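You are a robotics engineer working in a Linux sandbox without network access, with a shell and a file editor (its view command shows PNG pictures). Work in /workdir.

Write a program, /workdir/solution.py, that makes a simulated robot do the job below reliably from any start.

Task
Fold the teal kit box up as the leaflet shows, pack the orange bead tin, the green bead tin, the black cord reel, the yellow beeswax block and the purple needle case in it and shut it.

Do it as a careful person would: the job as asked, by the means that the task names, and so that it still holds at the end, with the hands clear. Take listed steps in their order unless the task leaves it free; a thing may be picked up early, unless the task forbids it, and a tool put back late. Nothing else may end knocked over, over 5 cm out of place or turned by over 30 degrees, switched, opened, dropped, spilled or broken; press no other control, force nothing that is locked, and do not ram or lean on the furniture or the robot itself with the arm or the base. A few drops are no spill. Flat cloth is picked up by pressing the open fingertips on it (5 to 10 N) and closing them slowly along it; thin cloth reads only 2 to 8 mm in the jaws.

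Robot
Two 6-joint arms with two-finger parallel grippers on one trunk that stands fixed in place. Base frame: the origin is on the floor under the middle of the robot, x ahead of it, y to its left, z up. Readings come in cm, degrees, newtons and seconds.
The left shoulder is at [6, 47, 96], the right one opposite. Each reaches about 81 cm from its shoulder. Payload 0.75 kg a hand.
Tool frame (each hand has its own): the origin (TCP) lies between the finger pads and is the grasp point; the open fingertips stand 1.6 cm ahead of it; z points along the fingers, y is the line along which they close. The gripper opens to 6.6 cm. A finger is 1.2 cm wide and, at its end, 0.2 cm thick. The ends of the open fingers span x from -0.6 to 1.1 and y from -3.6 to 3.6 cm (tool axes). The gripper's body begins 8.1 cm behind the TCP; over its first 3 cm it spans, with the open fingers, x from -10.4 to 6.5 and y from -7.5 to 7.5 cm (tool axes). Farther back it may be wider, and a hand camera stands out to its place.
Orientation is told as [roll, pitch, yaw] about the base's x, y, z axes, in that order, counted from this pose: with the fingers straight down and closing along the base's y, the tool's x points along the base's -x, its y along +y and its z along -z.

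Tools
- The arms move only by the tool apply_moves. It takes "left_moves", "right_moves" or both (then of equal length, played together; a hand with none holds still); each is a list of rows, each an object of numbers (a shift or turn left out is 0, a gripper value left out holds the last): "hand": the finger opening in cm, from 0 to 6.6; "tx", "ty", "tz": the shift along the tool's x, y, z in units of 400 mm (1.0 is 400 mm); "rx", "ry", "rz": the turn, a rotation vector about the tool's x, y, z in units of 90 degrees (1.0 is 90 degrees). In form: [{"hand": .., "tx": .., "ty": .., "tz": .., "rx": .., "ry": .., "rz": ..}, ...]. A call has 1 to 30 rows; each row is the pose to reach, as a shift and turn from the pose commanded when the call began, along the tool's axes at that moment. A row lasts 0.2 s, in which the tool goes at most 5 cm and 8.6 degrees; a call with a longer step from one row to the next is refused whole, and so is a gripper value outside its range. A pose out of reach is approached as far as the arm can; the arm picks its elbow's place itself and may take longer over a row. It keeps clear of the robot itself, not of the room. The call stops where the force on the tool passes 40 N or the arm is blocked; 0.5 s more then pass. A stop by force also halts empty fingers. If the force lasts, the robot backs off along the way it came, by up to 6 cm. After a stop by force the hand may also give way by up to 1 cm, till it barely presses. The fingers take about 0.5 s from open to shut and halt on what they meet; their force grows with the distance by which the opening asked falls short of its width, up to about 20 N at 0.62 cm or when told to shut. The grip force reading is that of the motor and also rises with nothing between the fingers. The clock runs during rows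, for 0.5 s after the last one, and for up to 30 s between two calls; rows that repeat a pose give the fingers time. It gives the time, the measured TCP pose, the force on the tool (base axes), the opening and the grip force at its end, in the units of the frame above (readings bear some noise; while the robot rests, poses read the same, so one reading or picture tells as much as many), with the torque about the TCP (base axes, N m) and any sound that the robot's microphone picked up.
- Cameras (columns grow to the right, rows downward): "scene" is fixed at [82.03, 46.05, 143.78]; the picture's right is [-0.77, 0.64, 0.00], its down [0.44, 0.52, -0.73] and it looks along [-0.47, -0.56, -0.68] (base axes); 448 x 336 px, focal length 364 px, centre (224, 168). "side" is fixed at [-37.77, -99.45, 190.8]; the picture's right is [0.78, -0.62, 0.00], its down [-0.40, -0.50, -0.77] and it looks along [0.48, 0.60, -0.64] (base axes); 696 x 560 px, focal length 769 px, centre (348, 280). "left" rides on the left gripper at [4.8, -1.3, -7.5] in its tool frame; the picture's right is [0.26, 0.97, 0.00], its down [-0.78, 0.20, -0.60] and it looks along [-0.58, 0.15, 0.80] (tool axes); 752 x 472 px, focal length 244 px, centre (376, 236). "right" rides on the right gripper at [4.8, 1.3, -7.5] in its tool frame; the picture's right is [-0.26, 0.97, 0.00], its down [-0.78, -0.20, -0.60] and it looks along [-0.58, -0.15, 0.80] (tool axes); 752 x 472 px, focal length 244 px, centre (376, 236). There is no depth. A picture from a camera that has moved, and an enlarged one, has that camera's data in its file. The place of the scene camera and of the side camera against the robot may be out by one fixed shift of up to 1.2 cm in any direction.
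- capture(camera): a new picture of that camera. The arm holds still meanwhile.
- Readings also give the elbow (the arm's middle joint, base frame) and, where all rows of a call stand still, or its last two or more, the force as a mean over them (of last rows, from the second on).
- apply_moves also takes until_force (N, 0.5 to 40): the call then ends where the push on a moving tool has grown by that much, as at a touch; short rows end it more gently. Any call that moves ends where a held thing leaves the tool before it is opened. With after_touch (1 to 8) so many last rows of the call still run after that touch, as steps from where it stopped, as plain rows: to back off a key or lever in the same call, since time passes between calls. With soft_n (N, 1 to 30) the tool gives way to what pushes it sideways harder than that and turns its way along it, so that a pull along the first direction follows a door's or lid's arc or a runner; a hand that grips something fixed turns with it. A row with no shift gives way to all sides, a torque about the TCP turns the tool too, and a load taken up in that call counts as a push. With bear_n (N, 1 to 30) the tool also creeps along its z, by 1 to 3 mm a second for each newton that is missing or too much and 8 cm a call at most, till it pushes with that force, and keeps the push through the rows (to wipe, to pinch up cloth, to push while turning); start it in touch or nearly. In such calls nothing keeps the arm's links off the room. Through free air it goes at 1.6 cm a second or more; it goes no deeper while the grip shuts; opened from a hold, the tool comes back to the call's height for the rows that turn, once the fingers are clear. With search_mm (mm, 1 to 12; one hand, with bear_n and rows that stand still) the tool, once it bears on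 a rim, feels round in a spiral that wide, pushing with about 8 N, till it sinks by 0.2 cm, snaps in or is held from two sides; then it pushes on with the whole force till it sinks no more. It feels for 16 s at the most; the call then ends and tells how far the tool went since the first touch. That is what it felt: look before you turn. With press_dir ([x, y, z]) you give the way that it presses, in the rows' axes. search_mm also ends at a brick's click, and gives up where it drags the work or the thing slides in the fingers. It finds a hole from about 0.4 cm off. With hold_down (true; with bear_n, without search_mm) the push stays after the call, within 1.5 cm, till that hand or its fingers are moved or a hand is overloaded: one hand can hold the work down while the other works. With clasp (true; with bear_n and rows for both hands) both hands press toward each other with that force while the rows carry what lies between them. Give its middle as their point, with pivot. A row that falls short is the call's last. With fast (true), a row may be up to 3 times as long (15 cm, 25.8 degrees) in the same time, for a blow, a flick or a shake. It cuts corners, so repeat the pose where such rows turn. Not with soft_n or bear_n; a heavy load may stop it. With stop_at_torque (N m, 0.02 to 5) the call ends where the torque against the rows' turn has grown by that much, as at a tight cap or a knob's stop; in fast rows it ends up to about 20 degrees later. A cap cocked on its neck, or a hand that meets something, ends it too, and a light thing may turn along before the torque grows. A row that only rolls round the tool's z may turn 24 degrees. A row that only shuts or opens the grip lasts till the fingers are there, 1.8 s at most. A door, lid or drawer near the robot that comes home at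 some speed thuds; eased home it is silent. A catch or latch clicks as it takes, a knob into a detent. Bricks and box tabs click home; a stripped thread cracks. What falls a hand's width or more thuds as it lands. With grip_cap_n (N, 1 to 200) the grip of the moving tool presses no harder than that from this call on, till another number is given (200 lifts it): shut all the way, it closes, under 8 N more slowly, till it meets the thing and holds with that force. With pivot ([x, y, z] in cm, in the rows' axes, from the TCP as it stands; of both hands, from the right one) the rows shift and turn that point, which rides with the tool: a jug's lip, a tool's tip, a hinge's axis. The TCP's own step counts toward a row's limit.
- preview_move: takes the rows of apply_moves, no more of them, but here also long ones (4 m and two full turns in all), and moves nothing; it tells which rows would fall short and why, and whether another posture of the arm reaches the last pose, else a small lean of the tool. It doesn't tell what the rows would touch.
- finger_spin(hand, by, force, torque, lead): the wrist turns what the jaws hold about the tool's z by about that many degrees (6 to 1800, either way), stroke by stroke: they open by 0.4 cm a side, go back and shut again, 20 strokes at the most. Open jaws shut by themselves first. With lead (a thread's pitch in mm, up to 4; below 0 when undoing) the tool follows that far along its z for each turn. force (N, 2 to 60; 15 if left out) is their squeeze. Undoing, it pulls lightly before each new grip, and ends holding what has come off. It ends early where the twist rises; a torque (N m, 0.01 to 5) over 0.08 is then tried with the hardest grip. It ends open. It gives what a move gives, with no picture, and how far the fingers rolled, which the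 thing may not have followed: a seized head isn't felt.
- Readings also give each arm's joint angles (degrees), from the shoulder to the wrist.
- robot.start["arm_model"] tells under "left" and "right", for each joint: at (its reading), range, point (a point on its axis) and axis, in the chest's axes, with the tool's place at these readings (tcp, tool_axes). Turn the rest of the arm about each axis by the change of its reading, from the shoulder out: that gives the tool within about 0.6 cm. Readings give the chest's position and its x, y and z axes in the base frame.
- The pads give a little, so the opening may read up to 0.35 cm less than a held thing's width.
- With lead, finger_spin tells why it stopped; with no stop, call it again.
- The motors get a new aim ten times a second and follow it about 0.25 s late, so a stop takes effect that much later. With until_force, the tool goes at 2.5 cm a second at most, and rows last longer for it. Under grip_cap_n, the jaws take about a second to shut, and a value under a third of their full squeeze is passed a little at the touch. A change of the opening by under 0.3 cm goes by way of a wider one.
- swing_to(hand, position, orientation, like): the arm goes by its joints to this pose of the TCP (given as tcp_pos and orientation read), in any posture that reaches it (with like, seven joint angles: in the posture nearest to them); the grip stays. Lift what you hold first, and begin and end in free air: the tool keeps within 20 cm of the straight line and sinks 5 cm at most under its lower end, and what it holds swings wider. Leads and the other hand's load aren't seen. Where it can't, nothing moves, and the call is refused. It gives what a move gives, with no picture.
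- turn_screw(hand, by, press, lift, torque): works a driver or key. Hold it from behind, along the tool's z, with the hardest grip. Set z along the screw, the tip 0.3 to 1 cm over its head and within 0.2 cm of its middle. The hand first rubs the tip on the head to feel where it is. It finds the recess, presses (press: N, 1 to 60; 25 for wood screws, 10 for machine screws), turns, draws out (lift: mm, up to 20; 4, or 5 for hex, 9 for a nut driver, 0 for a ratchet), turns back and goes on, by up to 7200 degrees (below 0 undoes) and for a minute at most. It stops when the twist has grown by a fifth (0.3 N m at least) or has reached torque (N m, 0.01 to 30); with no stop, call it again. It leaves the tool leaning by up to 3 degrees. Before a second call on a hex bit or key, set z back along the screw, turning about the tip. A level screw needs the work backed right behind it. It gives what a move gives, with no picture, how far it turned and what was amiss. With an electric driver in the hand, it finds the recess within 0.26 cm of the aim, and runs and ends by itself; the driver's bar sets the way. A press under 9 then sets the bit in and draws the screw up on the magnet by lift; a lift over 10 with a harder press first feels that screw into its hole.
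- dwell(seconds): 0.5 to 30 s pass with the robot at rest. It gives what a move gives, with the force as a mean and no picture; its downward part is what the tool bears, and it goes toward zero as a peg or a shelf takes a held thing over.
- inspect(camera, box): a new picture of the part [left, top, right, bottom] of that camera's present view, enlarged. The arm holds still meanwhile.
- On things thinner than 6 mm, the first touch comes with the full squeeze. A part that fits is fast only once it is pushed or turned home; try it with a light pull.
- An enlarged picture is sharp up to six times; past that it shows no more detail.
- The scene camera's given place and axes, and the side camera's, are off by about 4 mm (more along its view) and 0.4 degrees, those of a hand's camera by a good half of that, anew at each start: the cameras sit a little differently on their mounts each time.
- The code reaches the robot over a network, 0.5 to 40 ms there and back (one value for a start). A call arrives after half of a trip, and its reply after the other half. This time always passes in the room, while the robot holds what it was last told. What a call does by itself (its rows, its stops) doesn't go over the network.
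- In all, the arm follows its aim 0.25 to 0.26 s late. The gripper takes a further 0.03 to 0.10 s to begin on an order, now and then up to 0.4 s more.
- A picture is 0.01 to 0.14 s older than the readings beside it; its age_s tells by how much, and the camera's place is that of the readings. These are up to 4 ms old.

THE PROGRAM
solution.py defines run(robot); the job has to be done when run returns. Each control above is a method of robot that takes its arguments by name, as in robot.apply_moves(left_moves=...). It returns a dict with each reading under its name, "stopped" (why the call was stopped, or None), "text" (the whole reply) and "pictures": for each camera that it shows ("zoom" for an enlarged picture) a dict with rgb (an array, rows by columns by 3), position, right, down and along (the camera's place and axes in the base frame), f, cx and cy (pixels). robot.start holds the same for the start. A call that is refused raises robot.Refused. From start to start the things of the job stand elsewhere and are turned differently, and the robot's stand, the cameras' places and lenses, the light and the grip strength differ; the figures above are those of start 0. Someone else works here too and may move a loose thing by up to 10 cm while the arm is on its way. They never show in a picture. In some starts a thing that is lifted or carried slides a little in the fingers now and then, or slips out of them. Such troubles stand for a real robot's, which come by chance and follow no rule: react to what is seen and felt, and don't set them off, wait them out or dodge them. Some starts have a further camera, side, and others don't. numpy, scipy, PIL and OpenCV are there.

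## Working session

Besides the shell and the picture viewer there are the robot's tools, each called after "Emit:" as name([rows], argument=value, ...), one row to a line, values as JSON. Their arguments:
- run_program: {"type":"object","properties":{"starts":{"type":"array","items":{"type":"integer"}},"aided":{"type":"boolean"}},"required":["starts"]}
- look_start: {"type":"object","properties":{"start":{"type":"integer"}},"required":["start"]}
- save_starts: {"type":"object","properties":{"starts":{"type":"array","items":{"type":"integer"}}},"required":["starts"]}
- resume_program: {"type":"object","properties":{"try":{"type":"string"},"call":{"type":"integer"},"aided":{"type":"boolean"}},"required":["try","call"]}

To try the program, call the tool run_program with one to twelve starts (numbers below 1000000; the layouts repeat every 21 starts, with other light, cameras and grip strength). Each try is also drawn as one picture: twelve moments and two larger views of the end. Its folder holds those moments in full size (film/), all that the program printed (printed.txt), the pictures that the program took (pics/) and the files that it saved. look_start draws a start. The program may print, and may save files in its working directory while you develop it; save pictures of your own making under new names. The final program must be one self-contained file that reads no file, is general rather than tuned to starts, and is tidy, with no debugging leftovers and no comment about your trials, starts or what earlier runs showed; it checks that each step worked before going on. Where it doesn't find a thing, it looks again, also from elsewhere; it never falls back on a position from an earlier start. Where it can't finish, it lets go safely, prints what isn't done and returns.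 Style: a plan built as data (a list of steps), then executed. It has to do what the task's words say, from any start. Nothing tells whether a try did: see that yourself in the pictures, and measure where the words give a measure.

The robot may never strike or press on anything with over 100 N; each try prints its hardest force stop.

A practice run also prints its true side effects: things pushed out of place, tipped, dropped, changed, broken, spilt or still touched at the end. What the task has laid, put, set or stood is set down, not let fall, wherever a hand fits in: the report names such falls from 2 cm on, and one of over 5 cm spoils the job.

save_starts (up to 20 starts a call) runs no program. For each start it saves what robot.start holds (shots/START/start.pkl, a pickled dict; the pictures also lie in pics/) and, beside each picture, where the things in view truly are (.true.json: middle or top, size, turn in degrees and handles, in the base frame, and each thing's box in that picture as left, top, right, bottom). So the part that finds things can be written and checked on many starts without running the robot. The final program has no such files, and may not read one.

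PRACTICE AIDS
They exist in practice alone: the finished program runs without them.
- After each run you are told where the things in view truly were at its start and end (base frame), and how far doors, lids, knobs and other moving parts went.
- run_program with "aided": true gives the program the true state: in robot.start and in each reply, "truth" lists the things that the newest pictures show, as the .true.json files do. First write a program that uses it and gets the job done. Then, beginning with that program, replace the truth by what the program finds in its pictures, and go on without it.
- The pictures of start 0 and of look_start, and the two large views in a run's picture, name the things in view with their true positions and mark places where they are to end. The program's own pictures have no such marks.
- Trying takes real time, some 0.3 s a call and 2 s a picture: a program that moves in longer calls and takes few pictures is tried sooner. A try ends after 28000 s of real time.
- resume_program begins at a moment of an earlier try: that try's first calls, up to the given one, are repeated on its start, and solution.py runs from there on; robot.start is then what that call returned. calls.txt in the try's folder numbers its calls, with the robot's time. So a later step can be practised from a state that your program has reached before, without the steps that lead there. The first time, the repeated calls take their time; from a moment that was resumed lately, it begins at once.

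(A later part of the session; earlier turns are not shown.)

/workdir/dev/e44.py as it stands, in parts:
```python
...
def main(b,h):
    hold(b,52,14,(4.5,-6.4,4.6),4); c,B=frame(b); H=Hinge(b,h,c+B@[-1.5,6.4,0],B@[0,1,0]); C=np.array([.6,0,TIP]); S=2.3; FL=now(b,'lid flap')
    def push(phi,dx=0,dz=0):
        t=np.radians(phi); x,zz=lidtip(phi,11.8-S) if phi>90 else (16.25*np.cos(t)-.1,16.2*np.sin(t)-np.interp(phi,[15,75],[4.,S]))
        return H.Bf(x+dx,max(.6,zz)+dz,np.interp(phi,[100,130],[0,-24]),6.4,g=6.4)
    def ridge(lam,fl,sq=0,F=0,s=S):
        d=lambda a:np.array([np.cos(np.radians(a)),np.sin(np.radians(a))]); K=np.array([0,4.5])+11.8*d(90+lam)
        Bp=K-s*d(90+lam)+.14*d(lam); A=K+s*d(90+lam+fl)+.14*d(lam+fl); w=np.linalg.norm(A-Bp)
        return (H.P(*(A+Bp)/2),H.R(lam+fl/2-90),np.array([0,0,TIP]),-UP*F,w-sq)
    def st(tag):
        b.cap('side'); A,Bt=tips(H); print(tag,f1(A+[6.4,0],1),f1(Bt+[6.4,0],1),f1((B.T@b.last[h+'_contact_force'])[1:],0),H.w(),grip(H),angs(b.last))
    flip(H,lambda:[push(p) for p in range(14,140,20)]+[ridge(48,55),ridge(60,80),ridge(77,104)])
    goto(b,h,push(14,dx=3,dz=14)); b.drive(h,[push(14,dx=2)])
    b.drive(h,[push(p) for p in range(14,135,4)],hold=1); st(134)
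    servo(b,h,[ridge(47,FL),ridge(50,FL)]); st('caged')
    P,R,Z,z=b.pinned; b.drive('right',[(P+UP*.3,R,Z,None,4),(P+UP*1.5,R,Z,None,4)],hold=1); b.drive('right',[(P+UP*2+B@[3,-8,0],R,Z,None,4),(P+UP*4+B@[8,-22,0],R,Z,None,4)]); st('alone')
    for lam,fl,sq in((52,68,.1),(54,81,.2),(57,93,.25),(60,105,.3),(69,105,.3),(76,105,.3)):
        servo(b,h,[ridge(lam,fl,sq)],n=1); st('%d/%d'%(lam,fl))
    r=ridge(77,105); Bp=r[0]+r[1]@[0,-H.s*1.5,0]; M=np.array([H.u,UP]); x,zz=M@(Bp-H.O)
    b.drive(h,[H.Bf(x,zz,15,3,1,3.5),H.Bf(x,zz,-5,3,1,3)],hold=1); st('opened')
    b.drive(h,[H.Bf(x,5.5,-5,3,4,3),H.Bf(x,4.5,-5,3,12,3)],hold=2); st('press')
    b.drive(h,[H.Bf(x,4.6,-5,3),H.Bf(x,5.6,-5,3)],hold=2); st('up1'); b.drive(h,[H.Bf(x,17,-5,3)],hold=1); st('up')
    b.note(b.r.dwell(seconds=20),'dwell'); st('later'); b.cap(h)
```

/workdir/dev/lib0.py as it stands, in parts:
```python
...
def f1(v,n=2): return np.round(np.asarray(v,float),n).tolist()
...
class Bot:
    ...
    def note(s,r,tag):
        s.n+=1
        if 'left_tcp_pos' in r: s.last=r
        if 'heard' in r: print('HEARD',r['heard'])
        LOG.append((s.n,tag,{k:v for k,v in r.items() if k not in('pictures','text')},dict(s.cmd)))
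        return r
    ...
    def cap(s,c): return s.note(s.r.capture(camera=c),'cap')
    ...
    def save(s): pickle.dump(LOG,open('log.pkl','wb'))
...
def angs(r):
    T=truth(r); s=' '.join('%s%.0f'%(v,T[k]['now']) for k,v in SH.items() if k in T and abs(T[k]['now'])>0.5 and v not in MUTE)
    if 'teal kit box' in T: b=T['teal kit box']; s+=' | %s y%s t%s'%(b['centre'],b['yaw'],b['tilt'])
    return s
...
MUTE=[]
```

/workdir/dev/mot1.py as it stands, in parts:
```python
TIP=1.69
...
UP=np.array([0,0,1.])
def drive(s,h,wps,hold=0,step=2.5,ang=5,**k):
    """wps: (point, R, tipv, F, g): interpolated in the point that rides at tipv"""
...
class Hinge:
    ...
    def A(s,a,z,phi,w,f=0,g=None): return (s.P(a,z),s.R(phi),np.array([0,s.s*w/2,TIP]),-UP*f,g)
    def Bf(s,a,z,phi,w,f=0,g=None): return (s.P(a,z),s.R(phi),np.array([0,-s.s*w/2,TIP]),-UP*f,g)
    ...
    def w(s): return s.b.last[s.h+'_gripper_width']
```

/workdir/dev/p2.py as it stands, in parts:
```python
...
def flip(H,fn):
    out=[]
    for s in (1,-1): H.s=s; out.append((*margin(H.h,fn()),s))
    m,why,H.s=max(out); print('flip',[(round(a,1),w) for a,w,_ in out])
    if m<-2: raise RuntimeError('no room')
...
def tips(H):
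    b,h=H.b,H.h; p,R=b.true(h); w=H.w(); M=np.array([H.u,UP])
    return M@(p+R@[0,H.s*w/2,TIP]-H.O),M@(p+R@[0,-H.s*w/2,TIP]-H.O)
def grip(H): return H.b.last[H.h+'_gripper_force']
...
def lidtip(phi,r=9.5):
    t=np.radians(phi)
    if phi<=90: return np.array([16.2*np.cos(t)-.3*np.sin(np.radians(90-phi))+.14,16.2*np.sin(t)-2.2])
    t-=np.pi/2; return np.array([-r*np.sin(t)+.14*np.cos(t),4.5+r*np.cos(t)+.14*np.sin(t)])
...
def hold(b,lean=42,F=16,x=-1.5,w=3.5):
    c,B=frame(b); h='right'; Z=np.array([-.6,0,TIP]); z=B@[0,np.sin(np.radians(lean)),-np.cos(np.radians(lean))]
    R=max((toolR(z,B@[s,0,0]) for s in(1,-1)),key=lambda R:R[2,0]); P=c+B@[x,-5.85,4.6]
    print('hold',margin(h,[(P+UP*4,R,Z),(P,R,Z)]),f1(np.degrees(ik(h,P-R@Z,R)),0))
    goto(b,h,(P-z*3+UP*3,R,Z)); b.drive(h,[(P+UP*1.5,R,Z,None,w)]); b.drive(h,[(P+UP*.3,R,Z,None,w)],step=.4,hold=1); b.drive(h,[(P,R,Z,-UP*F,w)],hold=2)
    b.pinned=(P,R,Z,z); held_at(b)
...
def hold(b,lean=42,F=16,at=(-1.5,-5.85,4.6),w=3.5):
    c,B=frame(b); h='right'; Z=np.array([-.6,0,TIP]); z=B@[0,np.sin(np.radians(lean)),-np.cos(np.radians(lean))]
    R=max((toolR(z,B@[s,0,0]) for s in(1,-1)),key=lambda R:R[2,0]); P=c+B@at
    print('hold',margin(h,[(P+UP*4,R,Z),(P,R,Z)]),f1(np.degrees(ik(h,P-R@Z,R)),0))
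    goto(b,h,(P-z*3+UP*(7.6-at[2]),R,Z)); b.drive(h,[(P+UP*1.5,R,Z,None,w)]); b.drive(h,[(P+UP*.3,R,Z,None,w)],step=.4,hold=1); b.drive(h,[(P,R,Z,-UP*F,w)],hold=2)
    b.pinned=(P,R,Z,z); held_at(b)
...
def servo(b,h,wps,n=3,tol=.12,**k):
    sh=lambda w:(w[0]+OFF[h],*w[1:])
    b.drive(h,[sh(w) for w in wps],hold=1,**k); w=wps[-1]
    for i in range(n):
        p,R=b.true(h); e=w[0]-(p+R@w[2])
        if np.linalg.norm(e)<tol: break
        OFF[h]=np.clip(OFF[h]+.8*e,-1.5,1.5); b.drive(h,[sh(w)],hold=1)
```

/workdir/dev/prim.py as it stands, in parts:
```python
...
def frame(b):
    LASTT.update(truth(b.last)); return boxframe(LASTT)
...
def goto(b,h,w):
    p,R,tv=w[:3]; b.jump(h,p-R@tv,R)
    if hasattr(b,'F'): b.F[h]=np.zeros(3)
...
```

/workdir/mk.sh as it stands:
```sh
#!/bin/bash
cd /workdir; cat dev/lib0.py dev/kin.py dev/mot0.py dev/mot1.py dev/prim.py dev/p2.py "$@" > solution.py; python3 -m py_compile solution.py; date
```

```bash
cd /workdir && sed -i 's|^    hold(b,52,14,(4.5,-6.4,4.6),4); c,B=frame(b); H=Hinge|    p,R=b.true("right"); b.drive("right",[(p+np.array([3,-14,6.]),R,np.zeros(3),None,None)]); carry(b,h,np.array([-8.65,-1,0]),np.array([-1,0,0]),[(40.5,10,-10),(40,11,-40)]); b.cap("side"); frame(b)\n    hold(b,52,14,(4.5,-6.4,4.6),4); c,B=frame(b); H=Hinge|' dev/e44.py && ./mk.sh dev/e44.py
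```

```text
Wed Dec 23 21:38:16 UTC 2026
```

Emit:
resume_program(try="062_start9", call=642, aided=true)

```text
start 9: the program ran to its end; ended at 1273 s after 49 calls; force stops 0; side effects: none; picture: runs/064_start9/film.png
truly, at the start (base frame, cm): teal kit box middle [37.9, 7.4, 74.1], turned -82.0 degrees; orange bead tin middle [39.0, -19.6, 75.0], turned 92.0 degrees; teal kit box inside top [38.1, 7.4, 74.3], turned -82.0 degrees; green bead tin middle [28.4, -14.0, 75.0], turned 93.0 degrees; black cord reel middle [47.0, -20.6, 75.1], turned -157.0 degrees; yellow beeswax block middle [52.5, -11.2, 74.9], turned -32.0 degrees; purple needle case middle [38.1, -11.8, 74.8], turned -72.0 degrees; teal kit box front wall middle [29.4, 6.2, 74.1], turned to -0.0 degrees (shut 90.0, open 0.0); teal kit box wall top middle [27.0, 5.8, 74.1], turned to -0.0 degrees (shut 90.0, open 0.0); teal kit box right side middle [39.4, -3.4, 74.1], turned to 0.0 degrees (shut 90.0, open 0.0); teal kit box inner wall middle [24.5, 5.5, 74.1], turned to 0.0 degrees (shut 90.0, open 0.0); teal kit box right front ear middle [30.7, -4.5, 74.1], turned to -0.0 degrees (shut 90.0, open 0.0); teal kit box back wall middle [46.4, 8.5, 74.1], turned to -0.0 degrees (shut 90.0, open 0.0); teal kit box left side middle [36.4, 18.1, 74.1], turned to 0.0 degrees (shut 90.0, open 0.0); teal kit box left front ear middle [27.7, 16.8, 74.1], turned to -0.0 degrees (shut 90.0, open 0.0); teal kit box right back ear middle [47.8, -2.2, 74.1], turned to 0.0 degrees (shut 90.0, open 0.0)
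truly, at the end (base frame, cm): teal kit box middle [39.5, 10.6, 74.2], turned -40.0 degrees; orange bead tin middle [39.0, -19.6, 75.0], turned 92.0 degrees; teal kit box inside top [39.6, 10.8, 74.3], turned -40.0 degrees; green bead tin middle [28.4, -14.0, 75.0], turned 93.0 degrees; black cord reel middle [47.0, -20.6, 75.1], turned -157.0 degrees; yellow beeswax block middle [52.5, -11.2, 74.9], turned -32.0 degrees; purple needle case middle [37.1, -14.1, 74.8], turned -39.0 degrees; teal kit box wall top middle [35.6, 6.0, 78.4], turned to 95.1 degrees (shut 90.0, open 0.0); teal kit box inner wall middle [35.8, 6.3, 76.3], turned to 84.0 degrees (shut 90.0, open 0.0); teal kit box front wall middle [35.4, 5.7, 76.3], turned to 89.3 degrees (shut 90.0, open 0.0); teal kit box left side middle [32.9, 16.2, 76.3], turned to 89.8 degrees (shut 90.0, open 0.0); teal kit box right side middle [46.1, 5.0, 76.3], turned to 89.8 degrees (shut 90.0, open 0.0); teal kit box left back ear middle [38.8, 19.5, 76.3], turned to 84.4 degrees (shut 90.0, open 0.0); teal kit box right back ear middle [48.3, 11.4, 76.3], turned to 85.3 degrees (shut 90.0, open 0.0); teal kit box back wall middle [45.0, 17.1, 74.7], turned to 14.1 degrees (shut 90.0, open 0.0); teal kit box left lid wing middle [42.2, 26.6, 80.7], turned to 87.7 degrees (shut 90.0, open 0.0)
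truly, parts that move: teal kit box front wall turns from 90 (shut) to 0 (open) degrees: -0 at the start, -0 to 89.7 on the way, 89.3 at the end; teal kit box wall top turns from 90 (shut) to 0 (open) degrees: -0 at the start, -0 to 95.2 on the way, 95.1 at the end; teal kit box right side turns from 90 (shut) to 0 (open) degrees: 0 at the start, 0 to 89.8 on the way, 89.8 at the end; teal kit box inner wall turns from 90 (shut) to 0 (open) degrees: 0 at the start, 0 to 84 on the way, 84 at the end; teal kit box right front ear turns from 90 (shut) to 0 (open) degrees: -0 at the start, -0 to 89.5 on the way, 89.5 at the end; teal kit box back wall turns from 90 (shut) to 0 (open) degrees: -0 at the start, -0 to 25.3 on the way, 14.1 at the end; teal kit box left side turns from 90 (shut) to 0 (open) degrees: 0 at the start, 0 to 89.8 on the way, 89.8 at the end; teal kit box left front ear turns from 90 (shut) to 0 (open) degrees: -0 at the start, -0 to 89.9 on the way, 89.5 at the end
carry (np.float64(3.3543757561839733), 'platform')
7 grip A [0.0, 2.91] B [0.18, 2.91] F [-0.0, 5.0] w 0.18 32.9 BW25 | [40.6, 8.4, 74.1] y17.0 t0
9 carried A [-1.54, 9.3] B [1.43, 9.3] F [1.0, -4.0] w 2.97 0.1 BW25 | [39.9, 11.1, 74.2] y-40.0 t0
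BW25 | [39.9, 11.1, 74.2] y-40.0 t0
hold (np.float64(4.448437116182188), 'platform') [59.0, 40.0, 98.0, -145.0, 13.0, -28.0]
  right tip [5.7, -5.7, 4.13] [-2.0, -1.5, 15.3] BW25 | [39.7, 10.8, 74.1] y-40.0 t0
flip [(-50, 'wrap'), (np.float64(3.5), 'joint')]
134 [-5.9, 14.0] [-0.1, 11.4] [1.0, 2.0] 6.39 0.0 BW14 | [39.7, 10.8, 74.1] y-40.0 t0
caged [-5.0, 11.7] [-0.8, 10.7] [1.0, 0.0] 4.29 0.0 BW14 | [39.7, 10.8, 74.1] y-40.0 t0
alone [-5.0, 11.7] [-0.8, 10.7] [1.0, 1.0] 4.29 0.1 BW14 | [39.6, 10.8, 74.2] y-40.0 t0
52/68 [-5.0, 10.7] [-1.1, 10.4] [2.0, 1.0] 3.87 0.0 BW14 | [39.6, 10.8, 74.2] y-40.0 t0
54/81 [-4.8, 9.9] [-1.3, 10.2] [3.0, 1.0] 3.48 0.1 BW14 | [39.6, 10.8, 74.2] y-40.0 t0
57/93 [-4.7, 9.0] [-1.7, 9.7] [4.0, 0.0] 3.09 0.0 BW14 | [39.6, 10.8, 74.2] y-40.0 t0
60/105 [-4.4, 8.2] [-1.9, 9.2] [-2.0, 0.0] 2.67 0.2 BW14 | [39.6, 10.8, 74.2] y-40.0 t0
69/105 [-4.8, 6.5] [-2.5, 7.9] [4.0, 2.0] 2.67 0.1 BW14 | [39.6, 10.8, 74.2] y-40.0 t0
76/105 [-5.0, 5.1] [-2.9, 6.8] [5.0, 3.0] 2.67 0.1 BW14 | [39.6, 10.8, 74.2] y-40.0 t0
opened [-5.8, 6.8] [-2.9, 6.6] [-2.0, -4.0] 2.97 0.0 BW14 | [39.5, 10.7, 74.2] y-40.0 t0
press [-5.8, 4.3] [-2.8, 4.0] [2.0, 21.0] 3.0 0.0 BW14 | [39.5, 10.7, 74.2] y-40.0 t0
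up1 [-5.8, 5.9] [-2.8, 5.6] [-1.0, -3.0] 2.97 0.0 BW14 | [39.5, 10.6, 74.2] y-40.0 t0
up [-5.8, 17.3] [-2.8, 17.1] [-2.0, -4.0] 2.97 0.0 BW14 | [39.5, 10.6, 74.2] y-40.0 t0
later [-5.7, 17.8] [-2.7, 17.6] [1.0, -1.0] 2.97 0.1 BW14 | [39.5, 10.6, 74.2] y-40.0 t0
```

View /workdir/runs/064_start9/film.png

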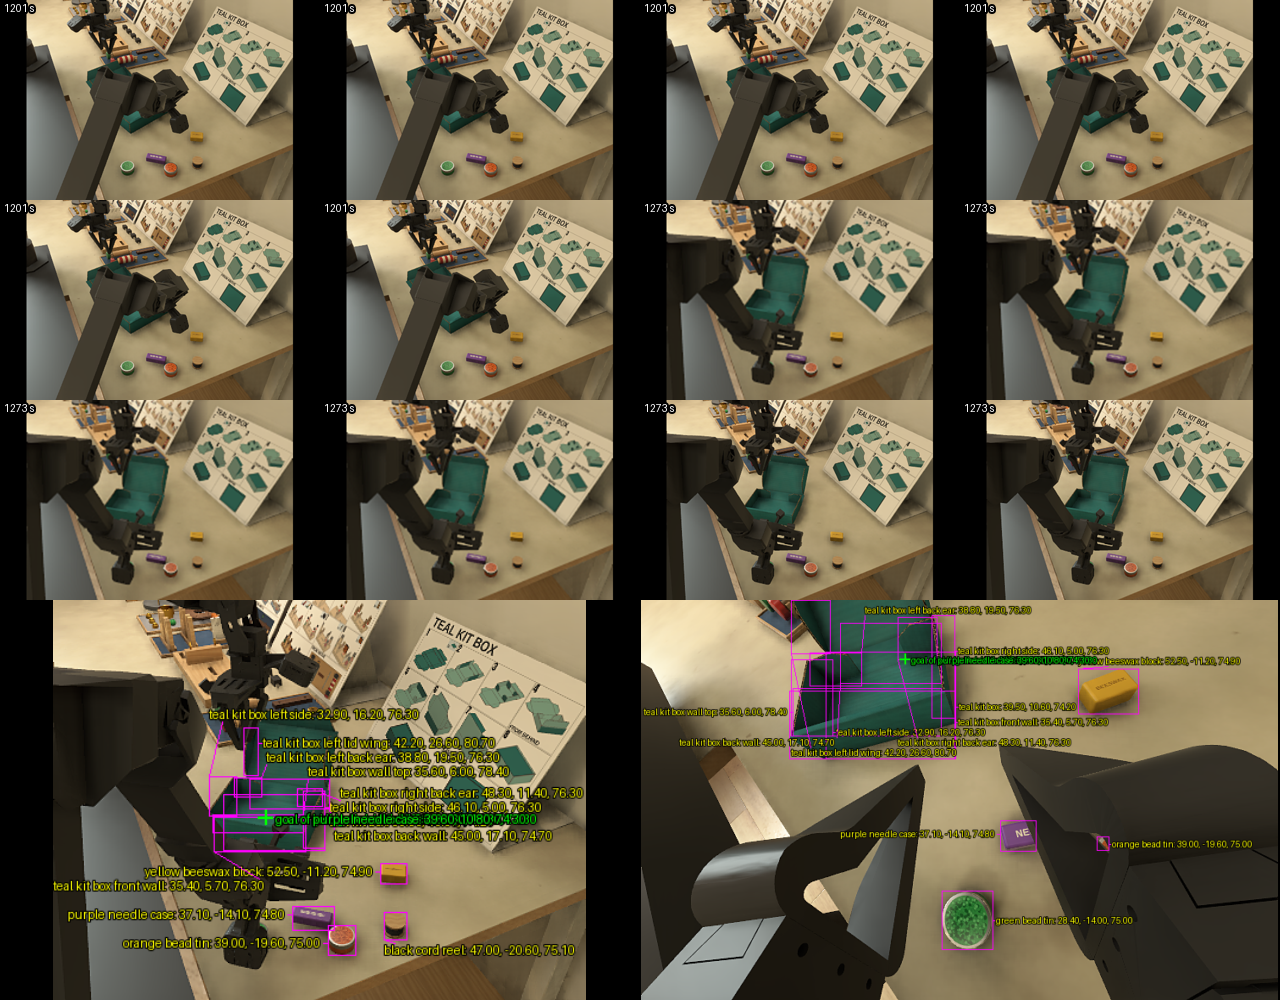

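```bash
cd /workdir && cat runs/064_start9/calls.txt | tail -52 | cut -c1-110 | head -30; ls runs/064_start9/pics | head -30; cat dev/mont.py
```

```text
640 1199.6 s capture
641 1200.5 s apply_moves
642 1200.6 s capture
643 1200.7 s capture
644 1200.7 s capture
645 1200.8 s capture
646 1202.7 s apply_moves
647 1204.9 s swing_to
648 1206.3 s apply_moves
649 1207.6 s apply_moves
650 1210.6 s apply_moves
651 1212.2 s apply_moves
652 1212.2 s capture
653 1212.2 s capture
654 1216.5 s swing_to
655 1217.5 s apply_moves
656 1219.0 s apply_moves
657 1220.6 s apply_moves
658 1222.1 s swing_to
659 1223.9 s apply_moves
660 1230.5 s apply_moves
661 1231.4 s apply_moves
662 1231.5 s capture
663 1232.8 s apply_moves
664 1232.8 s capture
665 1234.4 s apply_moves
666 1236.6 s apply_moves
667 1236.6 s capture
668 1237.8 s apply_moves
669 1237.8 s capture
728_side.json
728_side.png
729_side.json
729_side.png
730_scene.json
730_scene.png
731_left.json
731_left.png
738_left.json
738_left.png
739_side.json
739_side.png
748_side.json
748_side.png
750_side.json
750_side.png
753_side.json
753_side.png
755_side.json
755_side.png
757_side.json
757_side.png
759_side.json
759_side.png
762_side.json
762_side.png
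764_side.json
764_side.png
766_side.json
766_side.png
import sys,glob
from PIL import Image,ImageDraw
def mont(files,out,cols=4,w=448):
    ims=[Image.open(f).convert('RGB') for f in files]
    h=int(w*0.75); W=Image.new('RGB',(w*cols,h*((len(ims)+cols-1)//cols)))
    for i,(im,f) in enumerate(zip(ims,files)):
        s=min(w/im.width,h/im.height); im=im.resize((int(im.width*s),int(im.height*s)),Image.LANCZOS)
        ImageDraw.Draw(im).text((3,3),f.split('/')[-1][:-4],fill=(255,255,0))
        W.paste(im,((i%cols)*w,(i//cols)*h))
    W.save(out)
if __name__=='__main__':
    mont(sys.argv[3:],'/workdir/pics/m.png',int(sys.argv[1]),int(sys.argv[2]))
```

```bash
cd /workdir && cat > dev/e45.py <<'EOF'
MUTE[:]='LS RS LF RF FW WT IW LB RB LW RW'.split()
def main(b,h):
    hold(b,42,14,(4.5,-6.5,4.6),4); c,B=frame(b); H=Hinge(b,h,c+B@[-1.5,6.4,0],B@[0,1,0]); Z=np.array([0,0,TIP]); S=2.3
    d=lambda a:np.array([np.cos(np.radians(a)),np.sin(np.radians(a))]); FL=53
    def flap(phi,th,s,g=None): return (H.P(*(np.array([0,.14])+16.15*d(phi)+s*d(th))),H.R(th-90),Z,None,g)
    def push(phi,dx=0,dz=0):
        t=np.radians(phi); x,zz=lidtip(phi,11.8-S) if phi>90 else (16.25*np.cos(t)-.1,16.2*np.sin(t)-np.interp(phi,[35,75],[4.,S]))
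        return H.Bf(x+dx,max(.6,zz)+dz,np.interp(phi,[100,130],[0,-24]),6.4,g=6.4)
    def ridge(lam,fl,sq=0,F=0,s=S):
        K=np.array([0,4.5])+11.8*d(90+lam)
        Bp=K-s*d(90+lam)+.14*d(lam); A=K+s*d(90+lam+fl)+.14*d(lam+fl); w=np.linalg.norm(A-Bp)
        return (H.P(*(A+Bp)/2),H.R(lam+fl/2-90),np.array([0,0,TIP]),-UP*F,w-sq)
    def st(tag):
        b.cap('side'); A,Bt=tips(H); print(tag,f1(A+[6.4,0],1),f1(Bt+[6.4,0],1),f1((B.T@b.last[h+'_contact_force'])[1:],0),H.w(),grip(H),angs(b.last))
    flip(H,lambda:[flap(25,78,8),flap(60,110,1.5),flap(90,138,1.5)]+[push(p) for p in range(40,140,20)]+[ridge(48,55),ridge(60,80),ridge(77,104)])
    goto(b,h,flap(25,78,9)); b.drive(h,[flap(25,78,6,4),flap(25,78,1.3,4)],hold=1); b.drive(h,[flap(25,78,1.3,0)],hold=2); st('grip')
    b.drive(h,[flap(p,np.interp(p,[25,92],[78,138]),1.5) for p in np.linspace(25,92,16)],hold=1); st('up'); b.note(b.r.dwell(seconds=20),'dwell')
    b.drive(h,[flap(p,np.interp(p,[25,92],[78,138]),1.5) for p in np.linspace(92,52,10)]+[flap(52,103,1.5,4),flap(52,103,1.5,4),flap(52,103,7,4)]); st('free')
    b.drive(h,[push(36,dx=3,dz=12),push(36,dx=2)])
    b.drive(h,[push(p) for p in range(36,135,4)],hold=1); st(134)
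    servo(b,h,[ridge(47,FL),ridge(50,FL)]); st('caged')
    P,R,Z,z=b.pinned; b.drive('right',[(P+UP*.3,R,Z,None,4),(P+UP*1.5,R,Z,None,4)],hold=1); b.drive('right',[(P+UP*2+B@[3,-8,0],R,Z,None,4),(P+UP*4+B@[8,-18,0],R,Z,None,4)]); st('alone')
    for lam,fl,sq in((52,68,.1),(54,81,.2),(57,93,.25),(60,105,.3),(69,105,.3),(76,105,.3)):
        servo(b,h,[ridge(lam,fl,sq)],n=1); st('%d/%d'%(lam,fl))
    r=ridge(77,105); Bp=r[0]+r[1]@[0,-H.s*1.5,0]; M=np.array([H.u,UP]); x,zz=M@(Bp-H.O)
    b.drive(h,[H.Bf(x,zz,15,3,1,3.5),H.Bf(x,zz,-5,3,1,3)],hold=1); st('opened')
    b.drive(h,[H.Bf(x,5.5,-5,3,4,3),H.Bf(x,4.5,-5,3,12,3)],hold=2); st('press')
    b.drive(h,[H.Bf(x,4.6,-5,3),H.Bf(x,5.6,-5,3)],hold=2); st('up1'); b.drive(h,[H.Bf(x,17,-5,3)],hold=1); st('up')
    b.note(b.r.dwell(seconds=20),'dwell'); st('later'); b.cap(h)
EOF
./mk.sh dev/e45.py
```

```text
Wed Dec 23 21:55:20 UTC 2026
```

Emit:
resume_program(try="064_start9", call=653, aided=true)

```text
start 9: the program ran to its end; ended at 1303 s after 49 calls; force stops 0; side effects: none; picture: runs/065_start9/film.png
truly, at the start (base frame, cm): teal kit box middle [37.9, 7.4, 74.1], turned -82.0 degrees; orange bead tin middle [39.0, -19.6, 75.0], turned 92.0 degrees; teal kit box inside top [38.1, 7.4, 74.3], turned -82.0 degrees; green bead tin middle [28.4, -14.0, 75.0], turned 93.0 degrees; black cord reel middle [47.0, -20.6, 75.1], turned -157.0 degrees; yellow beeswax block middle [52.5, -11.2, 74.9], turned -32.0 degrees; purple needle case middle [38.1, -11.8, 74.8], turned -72.0 degrees; teal kit box front wall middle [29.4, 6.2, 74.1], turned to -0.0 degrees (shut 90.0, open 0.0); teal kit box wall top middle [27.0, 5.8, 74.1], turned to -0.0 degrees (shut 90.0, open 0.0); teal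 kit box right side middle [39.4, -3.4, 74.1], turned to 0.0 degrees (shut 90.0, open 0.0); teal kit box inner wall middle [24.5, 5.5, 74.1], turned to 0.0 degrees (shut 90.0, open 0.0); teal kit box right front ear middle [30.7, -4.5, 74.1], turned to -0.0 degrees (shut 90.0, open 0.0); teal kit box back wall middle [46.4, 8.5, 74.1], turned to -0.0 degrees (shut 90.0, open 0.0); teal kit box left side middle [36.4, 18.1, 74.1], turned to 0.0 degrees (shut 90.0, open 0.0); teal kit box left front ear middle [27.7, 16.8, 74.1], turned to -0.0 degrees (shut 90.0, open 0.0); teal kit box right back ear middle [47.8, -2.2, 74.1], turned to 0.0 degrees (shut 90.0, open 0.0)
truly, at the end (base frame, cm): teal kit box middle [40.2, 11.3, 74.2], turned -37.0 degrees; orange bead tin middle [39.0, -19.6, 75.0], turned 92.0 degrees; teal kit box inside top [40.3, 11.4, 74.3], turned -37.0 degrees; green bead tin middle [28.4, -14.0, 75.0], turned 93.0 degrees; black cord reel middle [47.0, -20.6, 75.1], turned -157.0 degrees; yellow beeswax block middle [52.5, -11.2, 74.9], turned -32.0 degrees; purple needle case middle [37.1, -14.1, 74.8], turned -39.0 degrees; teal kit box lid flap middle [43.9, 16.2, 90.5], turned to 29.1 degrees (shut 90.0, open 0.0); teal kit box wall top middle [36.5, 6.4, 78.4], turned to 95.0 degrees (shut 90.0, open 0.0); teal kit box lid middle [45.1, 17.8, 83.3], turned to 48.5 degrees (shut 90.0, open 0.0); teal kit box left lid wing middle [37.5, 21.5, 83.3], turned to 87.7 degrees (shut 90.0, open 0.0); teal kit box inner wall middle [36.7, 6.7, 76.3], turned to 84.0 degrees (shut 90.0, open 0.0); teal kit box front wall middle [36.3, 6.1, 76.3], turned to 89.3 degrees (shut 90.0, open 0.0); teal kit box right lid wing middle [50.4, 11.8, 83.3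], turned to 102.2 degrees (shut 90.0, open 0.0); teal kit box left side middle [33.2, 16.5, 76.3], turned to 89.7 degrees (shut 90.0, open 0.0); teal kit box right side middle [47.1, 6.1, 76.3], turned to 89.7 degrees (shut 90.0, open 0.0)
truly, parts that move: teal kit box front wall turns from 90 (shut) to 0 (open) degrees: -0 at the start, -0 to 90.6 on the way, 89.3 at the end; teal kit box wall top turns from 90 (shut) to 0 (open) degrees: -0 at the start, -0 to 95.2 on the way, 95 at the end; teal kit box right side turns from 90 (shut) to 0 (open) degrees: 0 at the start, 0 to 89.8 on the way, 89.7 at the end; teal kit box inner wall turns from 90 (shut) to 0 (open) degrees: 0 at the start, 0 to 85.1 on the way, 84 at the end; teal kit box right front ear turns from 90 (shut) to 0 (open) degrees: -0 at the start, -0 to 89.5 on the way, 89.5 at the end; teal kit box back wall turns from 90 (shut) to 0 (open) degrees: -0 at the start, -0 to 25.3 on the way, 24.8 at the end; teal kit box left side turns from 90 (shut) to 0 (open) degrees: 0 at the start, 0 to 89.8 on the way, 89.7 at the end; teal kit box left front ear turns from 90 (shut) to 0 (open) degrees: -0 at the start, -0 to 90.8 on the way, 89.5 at the end
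hold (np.float64(4.626563586909619), 'platform') [59.0, 40.0, 92.0, -41.0, 9.0, -133.0]
  right tip [4.49, -6.54, 4.28] [-5.5, -4.5, 19.9] BW25 | [39.9, 11.1, 74.1] y-40.0 t0
flip [(-50, 'wrap'), (np.float64(3.5), 'joint')]
grip [21.1, 8.2] [21.3, 8.2] [-1.0, 2.0] 0.18 32.6 FL54 | [39.9, 11.1, 74.1] y-40.0 t0
up [4.7, 17.2] [4.9, 17.3] [4.0, -0.0] 0.18 33.2 LID8 FL43 | [39.9, 11.2, 74.3] y-40.0 t1
free [13.0, 19.3] [16.9, 20.2] [-1.0, -4.0] 3.99 0.1 LID1 FL48 | [40.1, 11.2, 74.2] y-40.0 t0
134 [-5.3, 14.3] [0.5, 11.7] [1.0, 3.0] 6.39 0.5 LID39 FL49 | [40.1, 11.2, 74.3] y-40.0 t1
caged [-4.8, 11.6] [-0.8, 10.6] [1.0, 2.0] 4.2 0.1 LID50 FL52 | [40.1, 11.2, 74.2] y-40.0 t0
alone [-4.8, 11.6] [-0.7, 10.6] [1.0, 1.0] 4.2 0.5 LID50 FL54 | [40.1, 11.2, 74.1] y-40.0 t0
52/68 [-4.9, 10.8] [-1.1, 10.5] [2.0, 2.0] 3.9 0.2 LID52 FL65 | [40.1, 11.2, 74.1] y-40.0 t0
54/81 [-4.8, 9.8] [-1.3, 10.1] [-2.0, -2.0] 3.51 0.2 LID55 FL72 | [40.2, 11.5, 74.1] y-40.0 t0
57/93 [-4.7, 9.1] [-1.7, 9.9] [2.0, 2.0] 3.12 0.5 LID58 FL74 | [40.4, 11.6, 74.1] y-40.0 t0
60/105 [-4.5, 8.3] [-1.9, 9.4] [2.0, 1.0] 2.73 0.3 LID63 FL75 | [40.7, 11.9, 74.1] y-40.0 t0
69/105 [-4.8, 6.5] [-2.5, 8.0] [5.0, 2.0] 2.73 0.4 LID71 FL71 | [40.9, 12.1, 74.1] y-40.0 t0
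76/105 [-5.0, 5.2] [-2.9, 6.9] [5.0, 2.0] 2.73 0.2 LID77 FL68 | [40.9, 12.1, 74.1] y-40.0 t0
opened [-5.8, 7.1] [-2.8, 6.8] [-3.0, -2.0] 3.03 0.0 LID78 FL60 | [40.9, 12.1, 74.1] y-40.0 t0
press [-5.7, 5.0] [-2.7, 4.7] [0.0, 27.0] 3.03 0.0 LID90 FL-6 | [41.0, 12.2, 74.1] y-40.0 t0
up1 [-5.7, 6.1] [-2.7, 5.9] [0.0, -3.0] 3.03 0.0 LID85 FL24 | [41.1, 12.1, 74.2] y-39.0 t0
up [-5.7, 17.3] [-2.7, 17.0] [-0.0, -3.0] 3.03 0.1 LID48 FL29 | [40.2, 11.3, 74.2] y-37.0 t0
later [-5.7, 17.8] [-2.7, 17.5] [-0.0, -1.0] 3.03 0.0 LID48 FL29 | [40.2, 11.3, 74.2] y-37.0 t0
```

```bash
cd /workdir && cat > dev/e46.py <<'EOF'
MUTE[:]='LS RS LF RF FW WT IW LB RB LW RW'.split()
def main(b,h):
    hold(b,50,14,(5,-6.5,4.6),3.5); c,B=frame(b); H=Hinge(b,h,c+B@[-3.5,6.4,0],B@[0,1,0]); Z=np.array([0,0,TIP]); S=2.3
    d=lambda a:np.array([np.cos(np.radians(a)),np.sin(np.radians(a))]); FL=53
    def flap(phi,th,s,g=None): return (H.P(*(np.array([0,.14])+16.15*d(phi)+s*d(th))),H.R(th-90),Z,None,g)
    def push(phi,dx=0,dz=0):
        t=np.radians(phi); x,zz=lidtip(phi,np.interp(phi,[90,150],[9.5,7.8])) if phi>90 else (16.25*np.cos(t)-.1,16.2*np.sin(t)-np.interp(phi,[35,75],[4.,S]))
        return H.Bf(x+dx,max(.6,zz)+dz,np.interp(phi,[100,125,156],[0,-20,-4]),6.6,g=6.6)
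    def tuck(lam,A,w):
        K=np.array([0,4.5])+.14*d(lam); n=d(lam); A=np.array(A)-[6.4,0]; t=lam-np.degrees(np.arccos((K-A)@n/w))
        return H.A(*A,t,w,g=w)
    def st(tag):
        b.cap('side'); A,Bt=tips(H); print(tag,f1(A+[6.4,0],1),f1(Bt+[6.4,0],1),f1((B.T@b.last[h+'_contact_force'])[1:],0),H.w(),grip(H),angs(b.last))
    flip(H,lambda:[flap(25,78,8),flap(60,110,1.5),flap(90,138,1.5)]+[push(p) for p in range(40,150,20)])
    goto(b,h,flap(25,78,9)); b.drive(h,[flap(25,78,6,4),flap(25,78,1.3,4)],hold=1); b.drive(h,[flap(25,78,1.3,0)],hold=2); st('grip')
    b.drive(h,[flap(p,np.interp(p,[25,92],[78,138]),1.5) for p in np.linspace(25,92,16)],hold=1); st('up'); b.note(b.r.dwell(seconds=20),'dwell')
    b.drive(h,[flap(p,np.interp(p,[25,92],[78,138]),1.5) for p in np.linspace(92,52,10)]+[flap(52,103,1.5,4),flap(52,103,1.5,4),flap(52,103,7,4)]); st('free')
    b.drive(h,[push(36,dx=3,dz=12),push(36,dx=2)])
    b.drive(h,[push(p) for p in range(36,153,4)],hold=1); st(152)
    for lam,A,w in((66,(-7.4,7.6),6.6),(66,(-6.6,7.2),6.2),(66,(-5.8,6.9),5.7),(67,(-5.0,6.6),5.2),(68,(-4.7,6.3),4.8),(74,(-5.2,5.6),4.4),(79,(-5.4,5.2),4.4)):
        servo(b,h,[tuck(lam,A,w)],n=2); st('%d'%lam)
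    x,zz=tips(H)[1]
    b.drive(h,[H.Bf(x,zz,0,4.8,1,4.8),H.Bf(x,zz,-8,4.8,1,4.8)],hold=1); st('opened')
    b.drive(h,[H.Bf(x,5.,-8,4.8,4),H.Bf(x,4.5,-8,4.8,9)],hold=2); st('press')
    b.drive(h,[H.Bf(x,4.6,-8,4.8),H.Bf(x,5.6,-8,4.8)],hold=2); st('up1'); b.drive(h,[H.Bf(x,17,-5,4.8)],hold=1); st('up')
    b.note(b.r.dwell(seconds=20),'dwell'); st('later'); b.cap(h)
EOF
./mk.sh dev/e46.py
```

```text
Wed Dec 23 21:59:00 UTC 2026
```

Emit:
resume_program(try="064_start9", call=653, aided=true)

```text
start 9: the program ran to its end; ended at 1310 s after 59 calls; force stops 1, the hardest at 63 N; side effects: none; picture: runs/066_start9/film.png
truly, at the start (base frame, cm): teal kit box middle [37.9, 7.4, 74.1], turned -82.0 degrees; orange bead tin middle [39.0, -19.6, 75.0], turned 92.0 degrees; teal kit box inside top [38.1, 7.4, 74.3], turned -82.0 degrees; green bead tin middle [28.4, -14.0, 75.0], turned 93.0 degrees; black cord reel middle [47.0, -20.6, 75.1], turned -157.0 degrees; yellow beeswax block middle [52.5, -11.2, 74.9], turned -32.0 degrees; purple needle case middle [38.1, -11.8, 74.8], turned -72.0 degrees; teal kit box front wall middle [29.4, 6.2, 74.1], turned to -0.0 degrees (shut 90.0, open 0.0); teal kit box wall top middle [27.0, 5.8, 74.1], turned to -0.0 degrees (shut 90.0, open 0.0); teal kit box right side middle [39.4, -3.4, 74.1], turned to 0.0 degrees (shut 90.0, open 0.0); teal kit box inner wall middle [24.5, 5.5, 74.1], turned to 0.0 degrees (shut 90.0, open 0.0); teal kit box right front ear middle [30.7, -4.5, 74.1], turned to -0.0 degrees (shut 90.0, open 0.0); teal kit box back wall middle [46.4, 8.5, 74.1], turned to -0.0 degrees (shut 90.0, open 0.0); teal kit box left side middle [36.4, 18.1, 74.1], turned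 to 0.0 degrees (shut 90.0, open 0.0); teal kit box left front ear middle [27.7, 16.8, 74.1], turned to -0.0 degrees (shut 90.0, open 0.0); teal kit box right back ear middle [47.8, -2.2, 74.1], turned to 0.0 degrees (shut 90.0, open 0.0)
truly, at the end (base frame, cm): teal kit box middle [33.5, 2.3, 74.2], turned -40.0 degrees; orange bead tin middle [39.0, -19.6, 75.0], turned 92.0 degrees; teal kit box inside top [33.6, 2.4, 74.3], turned -40.0 degrees; green bead tin middle [28.4, -14.0, 75.0], turned 93.0 degrees; black cord reel middle [47.0, -20.6, 75.1], turned -157.0 degrees; yellow beeswax block middle [52.5, -11.2, 74.9], turned -32.0 degrees; purple needle case middle [37.1, -14.1, 74.8], turned -39.0 degrees; teal kit box right back ear middle [42.3, 3.1, 76.3], turned to 86.3 degrees (shut 90.0, open 0.0); teal kit box right side middle [40.1, -3.3, 76.3], turned to 90.5 degrees (shut 90.0, open 0.0); teal kit box right lid wing middle [45.3, 4.1, 83.3], turned to 102.5 degrees (shut 90.0, open 0.0); teal kit box lid flap middle [39.8, 9.8, 89.7], turned to 60.0 degrees (shut 90.0, open 0.0); teal kit box back wall middle [38.7, 8.5, 75.5], turned to 40.2 degrees (shut 90.0, open 0.0); teal kit box lid middle [40.2, 10.3, 82.8], turned to 42.5 degrees (shut 90.0, open 0.0); teal kit box right front ear middle [34.1, -6.2, 76.3], turned to 89.6 degrees (shut 90.0, open 0.0); teal kit box wall top middle [29.6, -2.4, 78.4], turned to 95.2 degrees (shut 90.0, open 0.0); teal kit box inner wall middle [29.8, -2.1, 76.3], turned to 83.9 degrees (shut 90.0, open 0.0)
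truly, parts that move: teal kit box front wall turns from 90 (shut) to 0 (open) degrees: -0 at the start, -0 to 89.4 on the way, 89.3 at the end; teal kit box wall top turns from 90 (shut) to 0 (open) degrees: -0 at the start, -0 to 95.2 on the way, 95.2 at the end; teal kit box right side turns from 90 (shut) to 0 (open) degrees: 0 at the start, 0 to 90.5 on the way, 90.5 at the end; teal kit box inner wall turns from 90 (shut) to 0 (open) degrees: 0 at the start, 0 to 83.9 on the way, 83.9 at the end; teal kit box right front ear turns from 90 (shut) to 0 (open) degrees: -0 at the start, -0 to 89.6 on the way, 89.6 at the end; teal kit box back wall turns from 90 (shut) to 0 (open) degrees: -0 at the start, -0 to 40.2 on the way, 40.2 at the end; teal kit box left side turns from 90 (shut) to 0 (open) degrees: 0 at the start, 0 to 90.4 on the way, 90.4 at the end; teal kit box left front ear turns from 90 (shut) to 0 (open) degrees: -0 at the start, -0 to 89.7 on the way, 89.7 at the end
hold (np.float64(4.786039688250973), 'platform') [58.0, 40.0, 98.0, -139.0, 10.0, -35.0]
  right tip [6.46, -5.92, 4.2] [-0.5, -0.6, 13.8] BW25 | [39.8, 11.0, 74.1] y-40.0 t0
flip [(-50, 'wrap'), (np.float64(6.1), 'mat')]
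grip [21.2, 8.2] [21.3, 8.2] [-1.0, 2.0] 0.18 32.8 FL54 | [39.8, 11.0, 74.1] y-40.0 t0
up [4.8, 17.2] [4.9, 17.3] [4.0, 1.0] 0.18 32.7 LID9 FL44 | [39.8, 11.0, 74.2] y-40.0 t1
free [12.9, 19.3] [16.8, 20.3] [2.0, -5.0] 3.99 0.0 LID1 FL49 | [39.9, 11.0, 74.2] y-40.0 t0
152 [-6.6, 9.9] [-0.0, 9.2] [2.0, 14.0] 6.63 1.9 LID53 FL45 | [39.9, 10.9, 74.1] y-40.0 t0
66 [-7.3, 7.8] [-0.7, 8.1] [-1.0, 16.0] 6.63 1.5 LID62 FL44 | [39.9, 10.9, 74.1] y-40.0 t0
66 [-6.9, 7.4] [-0.3, 7.9] [-2.0, 11.0] 6.6 13.0 LID71 FL44 | [39.9, 10.9, 74.1] y-41.0 t0
66 [-6.7, 7.2] [-0.2, 7.9] [-6.0, 16.0] 6.54 30.7 LID71 FL47 | [40.0, 10.9, 74.1] y-41.0 t0
67 [-6.7, 6.9] [-0.2, 7.7] [-9.0, 21.0] 6.57 31.9 LID73 FL45 | [40.1, 11.0, 74.1] y-42.0 t0
68 [-6.3, 6.5] [-0.0, 7.7] [-8.0, 23.0] 6.36 33.4 LID72 FL54 | [40.2, 10.9, 74.1] y-43.0 t0
74 [-5.7, 6.2] [0.1, 7.8] [-6.0, 18.0] 6.06 33.2 LID72 FL64 | [40.3, 10.9, 74.1] y-43.0 t0
79 [-6.1, 6.4] [0.1, 7.8] [-4.0, 25.0] 6.27 32.9 LID72 FL56 | [40.3, 10.9, 74.1] y-43.0 t0
opened [-4.7, 10.3] [1.7, 9.6] [2.0, 16.0] 6.42 32.7 LID64 FL51 | [40.4, 10.8, 74.1] y-43.0 t0
STOPPED stopped in row 3 (left hand): the force on the tool passed its limit at 63 N (the readings are from after the stop); the commanded pose is now the measured one
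press [-4.1, 10.7] [2.1, 10.0] [3.0, 11.0] 6.21 30.3 LID61 FL59 | [40.4, 10.7, 74.1] y-42.0 t0
STOPPED stopped in row 4 (left hand): the held thing left the tool; the commanded pose is now the measured one
up1 [-4.3, 8.0] [0.4, 7.3] [-1.0, -4.0] 4.77 0.1 BW38 LID42 FL65 | [33.5, 2.3, 74.2] y-40.0 t0
up [-4.5, 19.3] [0.3, 18.9] [1.0, -3.0] 4.77 0.0 BW40 LID42 FL60 | [33.5, 2.3, 74.2] y-40.0 t0
later [-4.6, 19.8] [0.1, 19.4] [0.0, -1.0] 4.77 0.0 BW40 LID42 FL60 | [33.5, 2.3, 74.2] y-40.0 t0
```

```bash
cd /workdir && ls runs/066_start9/pics/*side.png | head -12; python3 - <<'EOF'
from PIL import Image
import glob
fs=sorted(glob.glob('/workdir/runs/066_start9/pics/*side.png'))[4:10]
W=Image.new('RGB',(1500,1000))
for i,f in enumerate(fs):
    im=Image.open(f).crop((170,110,420,360)).resize((500,500),Image.LANCZOS); W.paste(im,((i%3)*500,(i//3)*500))
W.save('/workdir/pics/m.png')
EOF
```

```text
runs/066_start9/pics/741_side.png
runs/066_start9/pics/742_side.png
runs/066_start9/pics/752_side.png
runs/066_start9/pics/754_side.png
runs/066_start9/pics/757_side.png
runs/066_start9/pics/761_side.png
runs/066_start9/pics/765_side.png
runs/066_start9/pics/769_side.png
runs/066_start9/pics/773_side.png
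runs/066_start9/pics/777_side.png
runs/066_start9/pics/782_side.png
runs/066_start9/pics/786_side.png
```

View /workdir/pics/m.png

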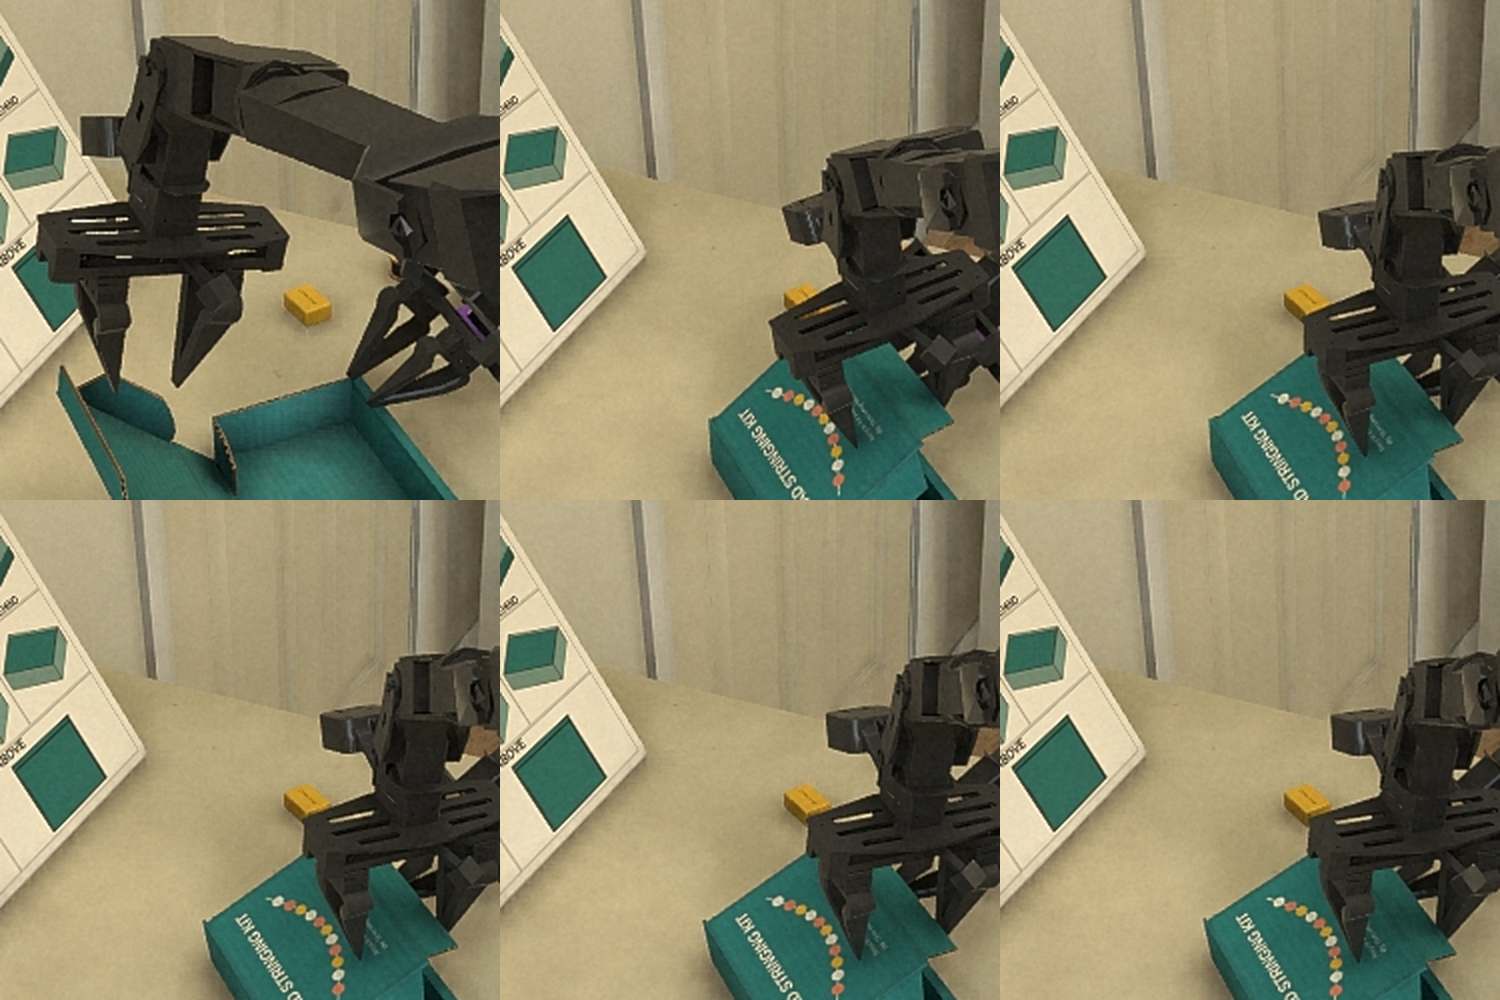

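```bash
cd /workdir && grep -n "" runs/066_start9/calls.txt | sed -n 655,682p | cut -c1-60 | tr '\n' ';'; cat > dev/e47.py <<'EOF'
MUTE[:]='LS RS LF RF FW WT IW LB RB RW'.split()
def main(b,h):
    c,B=frame(b); H=Hinge(b,h,c+B@[-3.5,6.4,0],B@[0,1,0],flip=True); Z=np.array([0,0,TIP]); S=2.2
    d=lambda a:np.array([np.cos(np.radians(a)),np.sin(np.radians(a))]); FL=50
    def push(phi,dx=0,dz=0):
        t=np.radians(phi); x,zz=lidtip(phi,11.8-S) if phi>90 else (16.25*np.cos(t)-.1,16.2*np.sin(t)-np.interp(phi,[35,75],[4.,S]))
        return H.Bf(x+dx,max(.6,zz)+dz,np.interp(phi,[100,130],[0,-24]),6.4,g=6.4)
    def ridge(lam,fl,s=S,sb=S):
        K=np.array([0,4.5])+11.8*d(90+lam)
        Bp=K-sb*d(90+lam)+.14*d(lam); A=K+s*d(90+lam+fl)+.14*d(lam+fl); v=Bp-A; w=np.linalg.norm(v)
        return (H.P(*(A+Bp)/2),H.R(np.degrees(np.arctan2(v[1],v[0]))),Z,None,w)
    def st(tag):
        b.cap('side'); A,Bt=tips(H); print(tag,f1(A+[6.4,0],1),f1(Bt+[6.4,0],1),f1((B.T@b.last[h+'_contact_force']),0),H.w(),grip(H),angs(b.last))
    b.drive(h,[push(36,dx=3,dz=12),push(36,dx=2)])
    b.drive(h,[push(p) for p in range(36,135,4)],hold=1); st(134)
    for lam,fl,s,sb in((50,FL,S,S),(56,FL,S,S),(60,60,S,S),(61,75,S,S),(62,90,S,S),(63,102,S,S),(68,104,2.1,2.7),(74,104,2.,3.3),(78,100,1.6,3.6)):
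        servo(b,h,[ridge(lam,fl,s,sb)],n=2); st('%d/%d'%(lam,fl))
    x,zz=tips(H)[1]; w=H.w()+.8
    b.drive(h,[H.Bf(x,zz,0,w,1,w),H.Bf(x,zz,-8,w,1,w)],hold=1); st('opened')
    b.drive(h,[H.Bf(x,5.,-8,w,4),H.Bf(x,4.5,-8,w,9)],hold=2); st('press')
    b.drive(h,[H.Bf(x,4.6,-8,w),H.Bf(x,5.6,-8,w)],hold=2); st('up1'); b.drive(h,[H.Bf(x,17,-5,w)],hold=1); st('up')
    b.note(b.r.dwell(seconds=20),'dwell'); st('later'); b.cap(h)
EOF
./mk.sh dev/e47.py
```

```text
655:655 1212.3 s capture;656:656 1212.4 s capture;657:657 1216.4 s swing_to;658:658 1217.4 s apply_moves;659:659 1218.9 s apply_moves;660:660 1220.5 s apply_moves;661:661 1221.9 s swing_to;662:662 1223.5 s apply_moves;663:663 1224.8 s apply_moves;664:664 1224.8 s capture;665:665 1228.8 s apply_moves;666:666 1228.9 s capture;667:667 1249.4 s dwell;668:668 1253.0 s apply_moves;669:669 1253.0 s capture;670:670 1255.2 s apply_moves;671:671 1261.7 s apply_moves;672:672 1262.5 s apply_moves;673:673 1262.5 s capture;674:674 1263.7 s apply_moves;675:675 1264.6 s apply_moves;676:676 1265.6 s apply_moves;677:677 1265.6 s capture;678:678 1266.6 s apply_moves;679:679 1267.5 s apply_moves;680:680 1268.5 s apply_moves;681:681 1268.5 s capture;682:682 1269.5 s apply_moves;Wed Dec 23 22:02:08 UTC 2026
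```

```bash
cd /workdir && sed -i 's|    b.drive(h,\[push(36,dx=3,dz=12),push(36,dx=2)\])|    goto(b,h,push(36,dx=3,dz=12)); b.drive(h,[push(36,dx=2)])|' dev/e47.py && ./mk.sh dev/e47.py
```

```text
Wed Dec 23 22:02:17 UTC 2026
```

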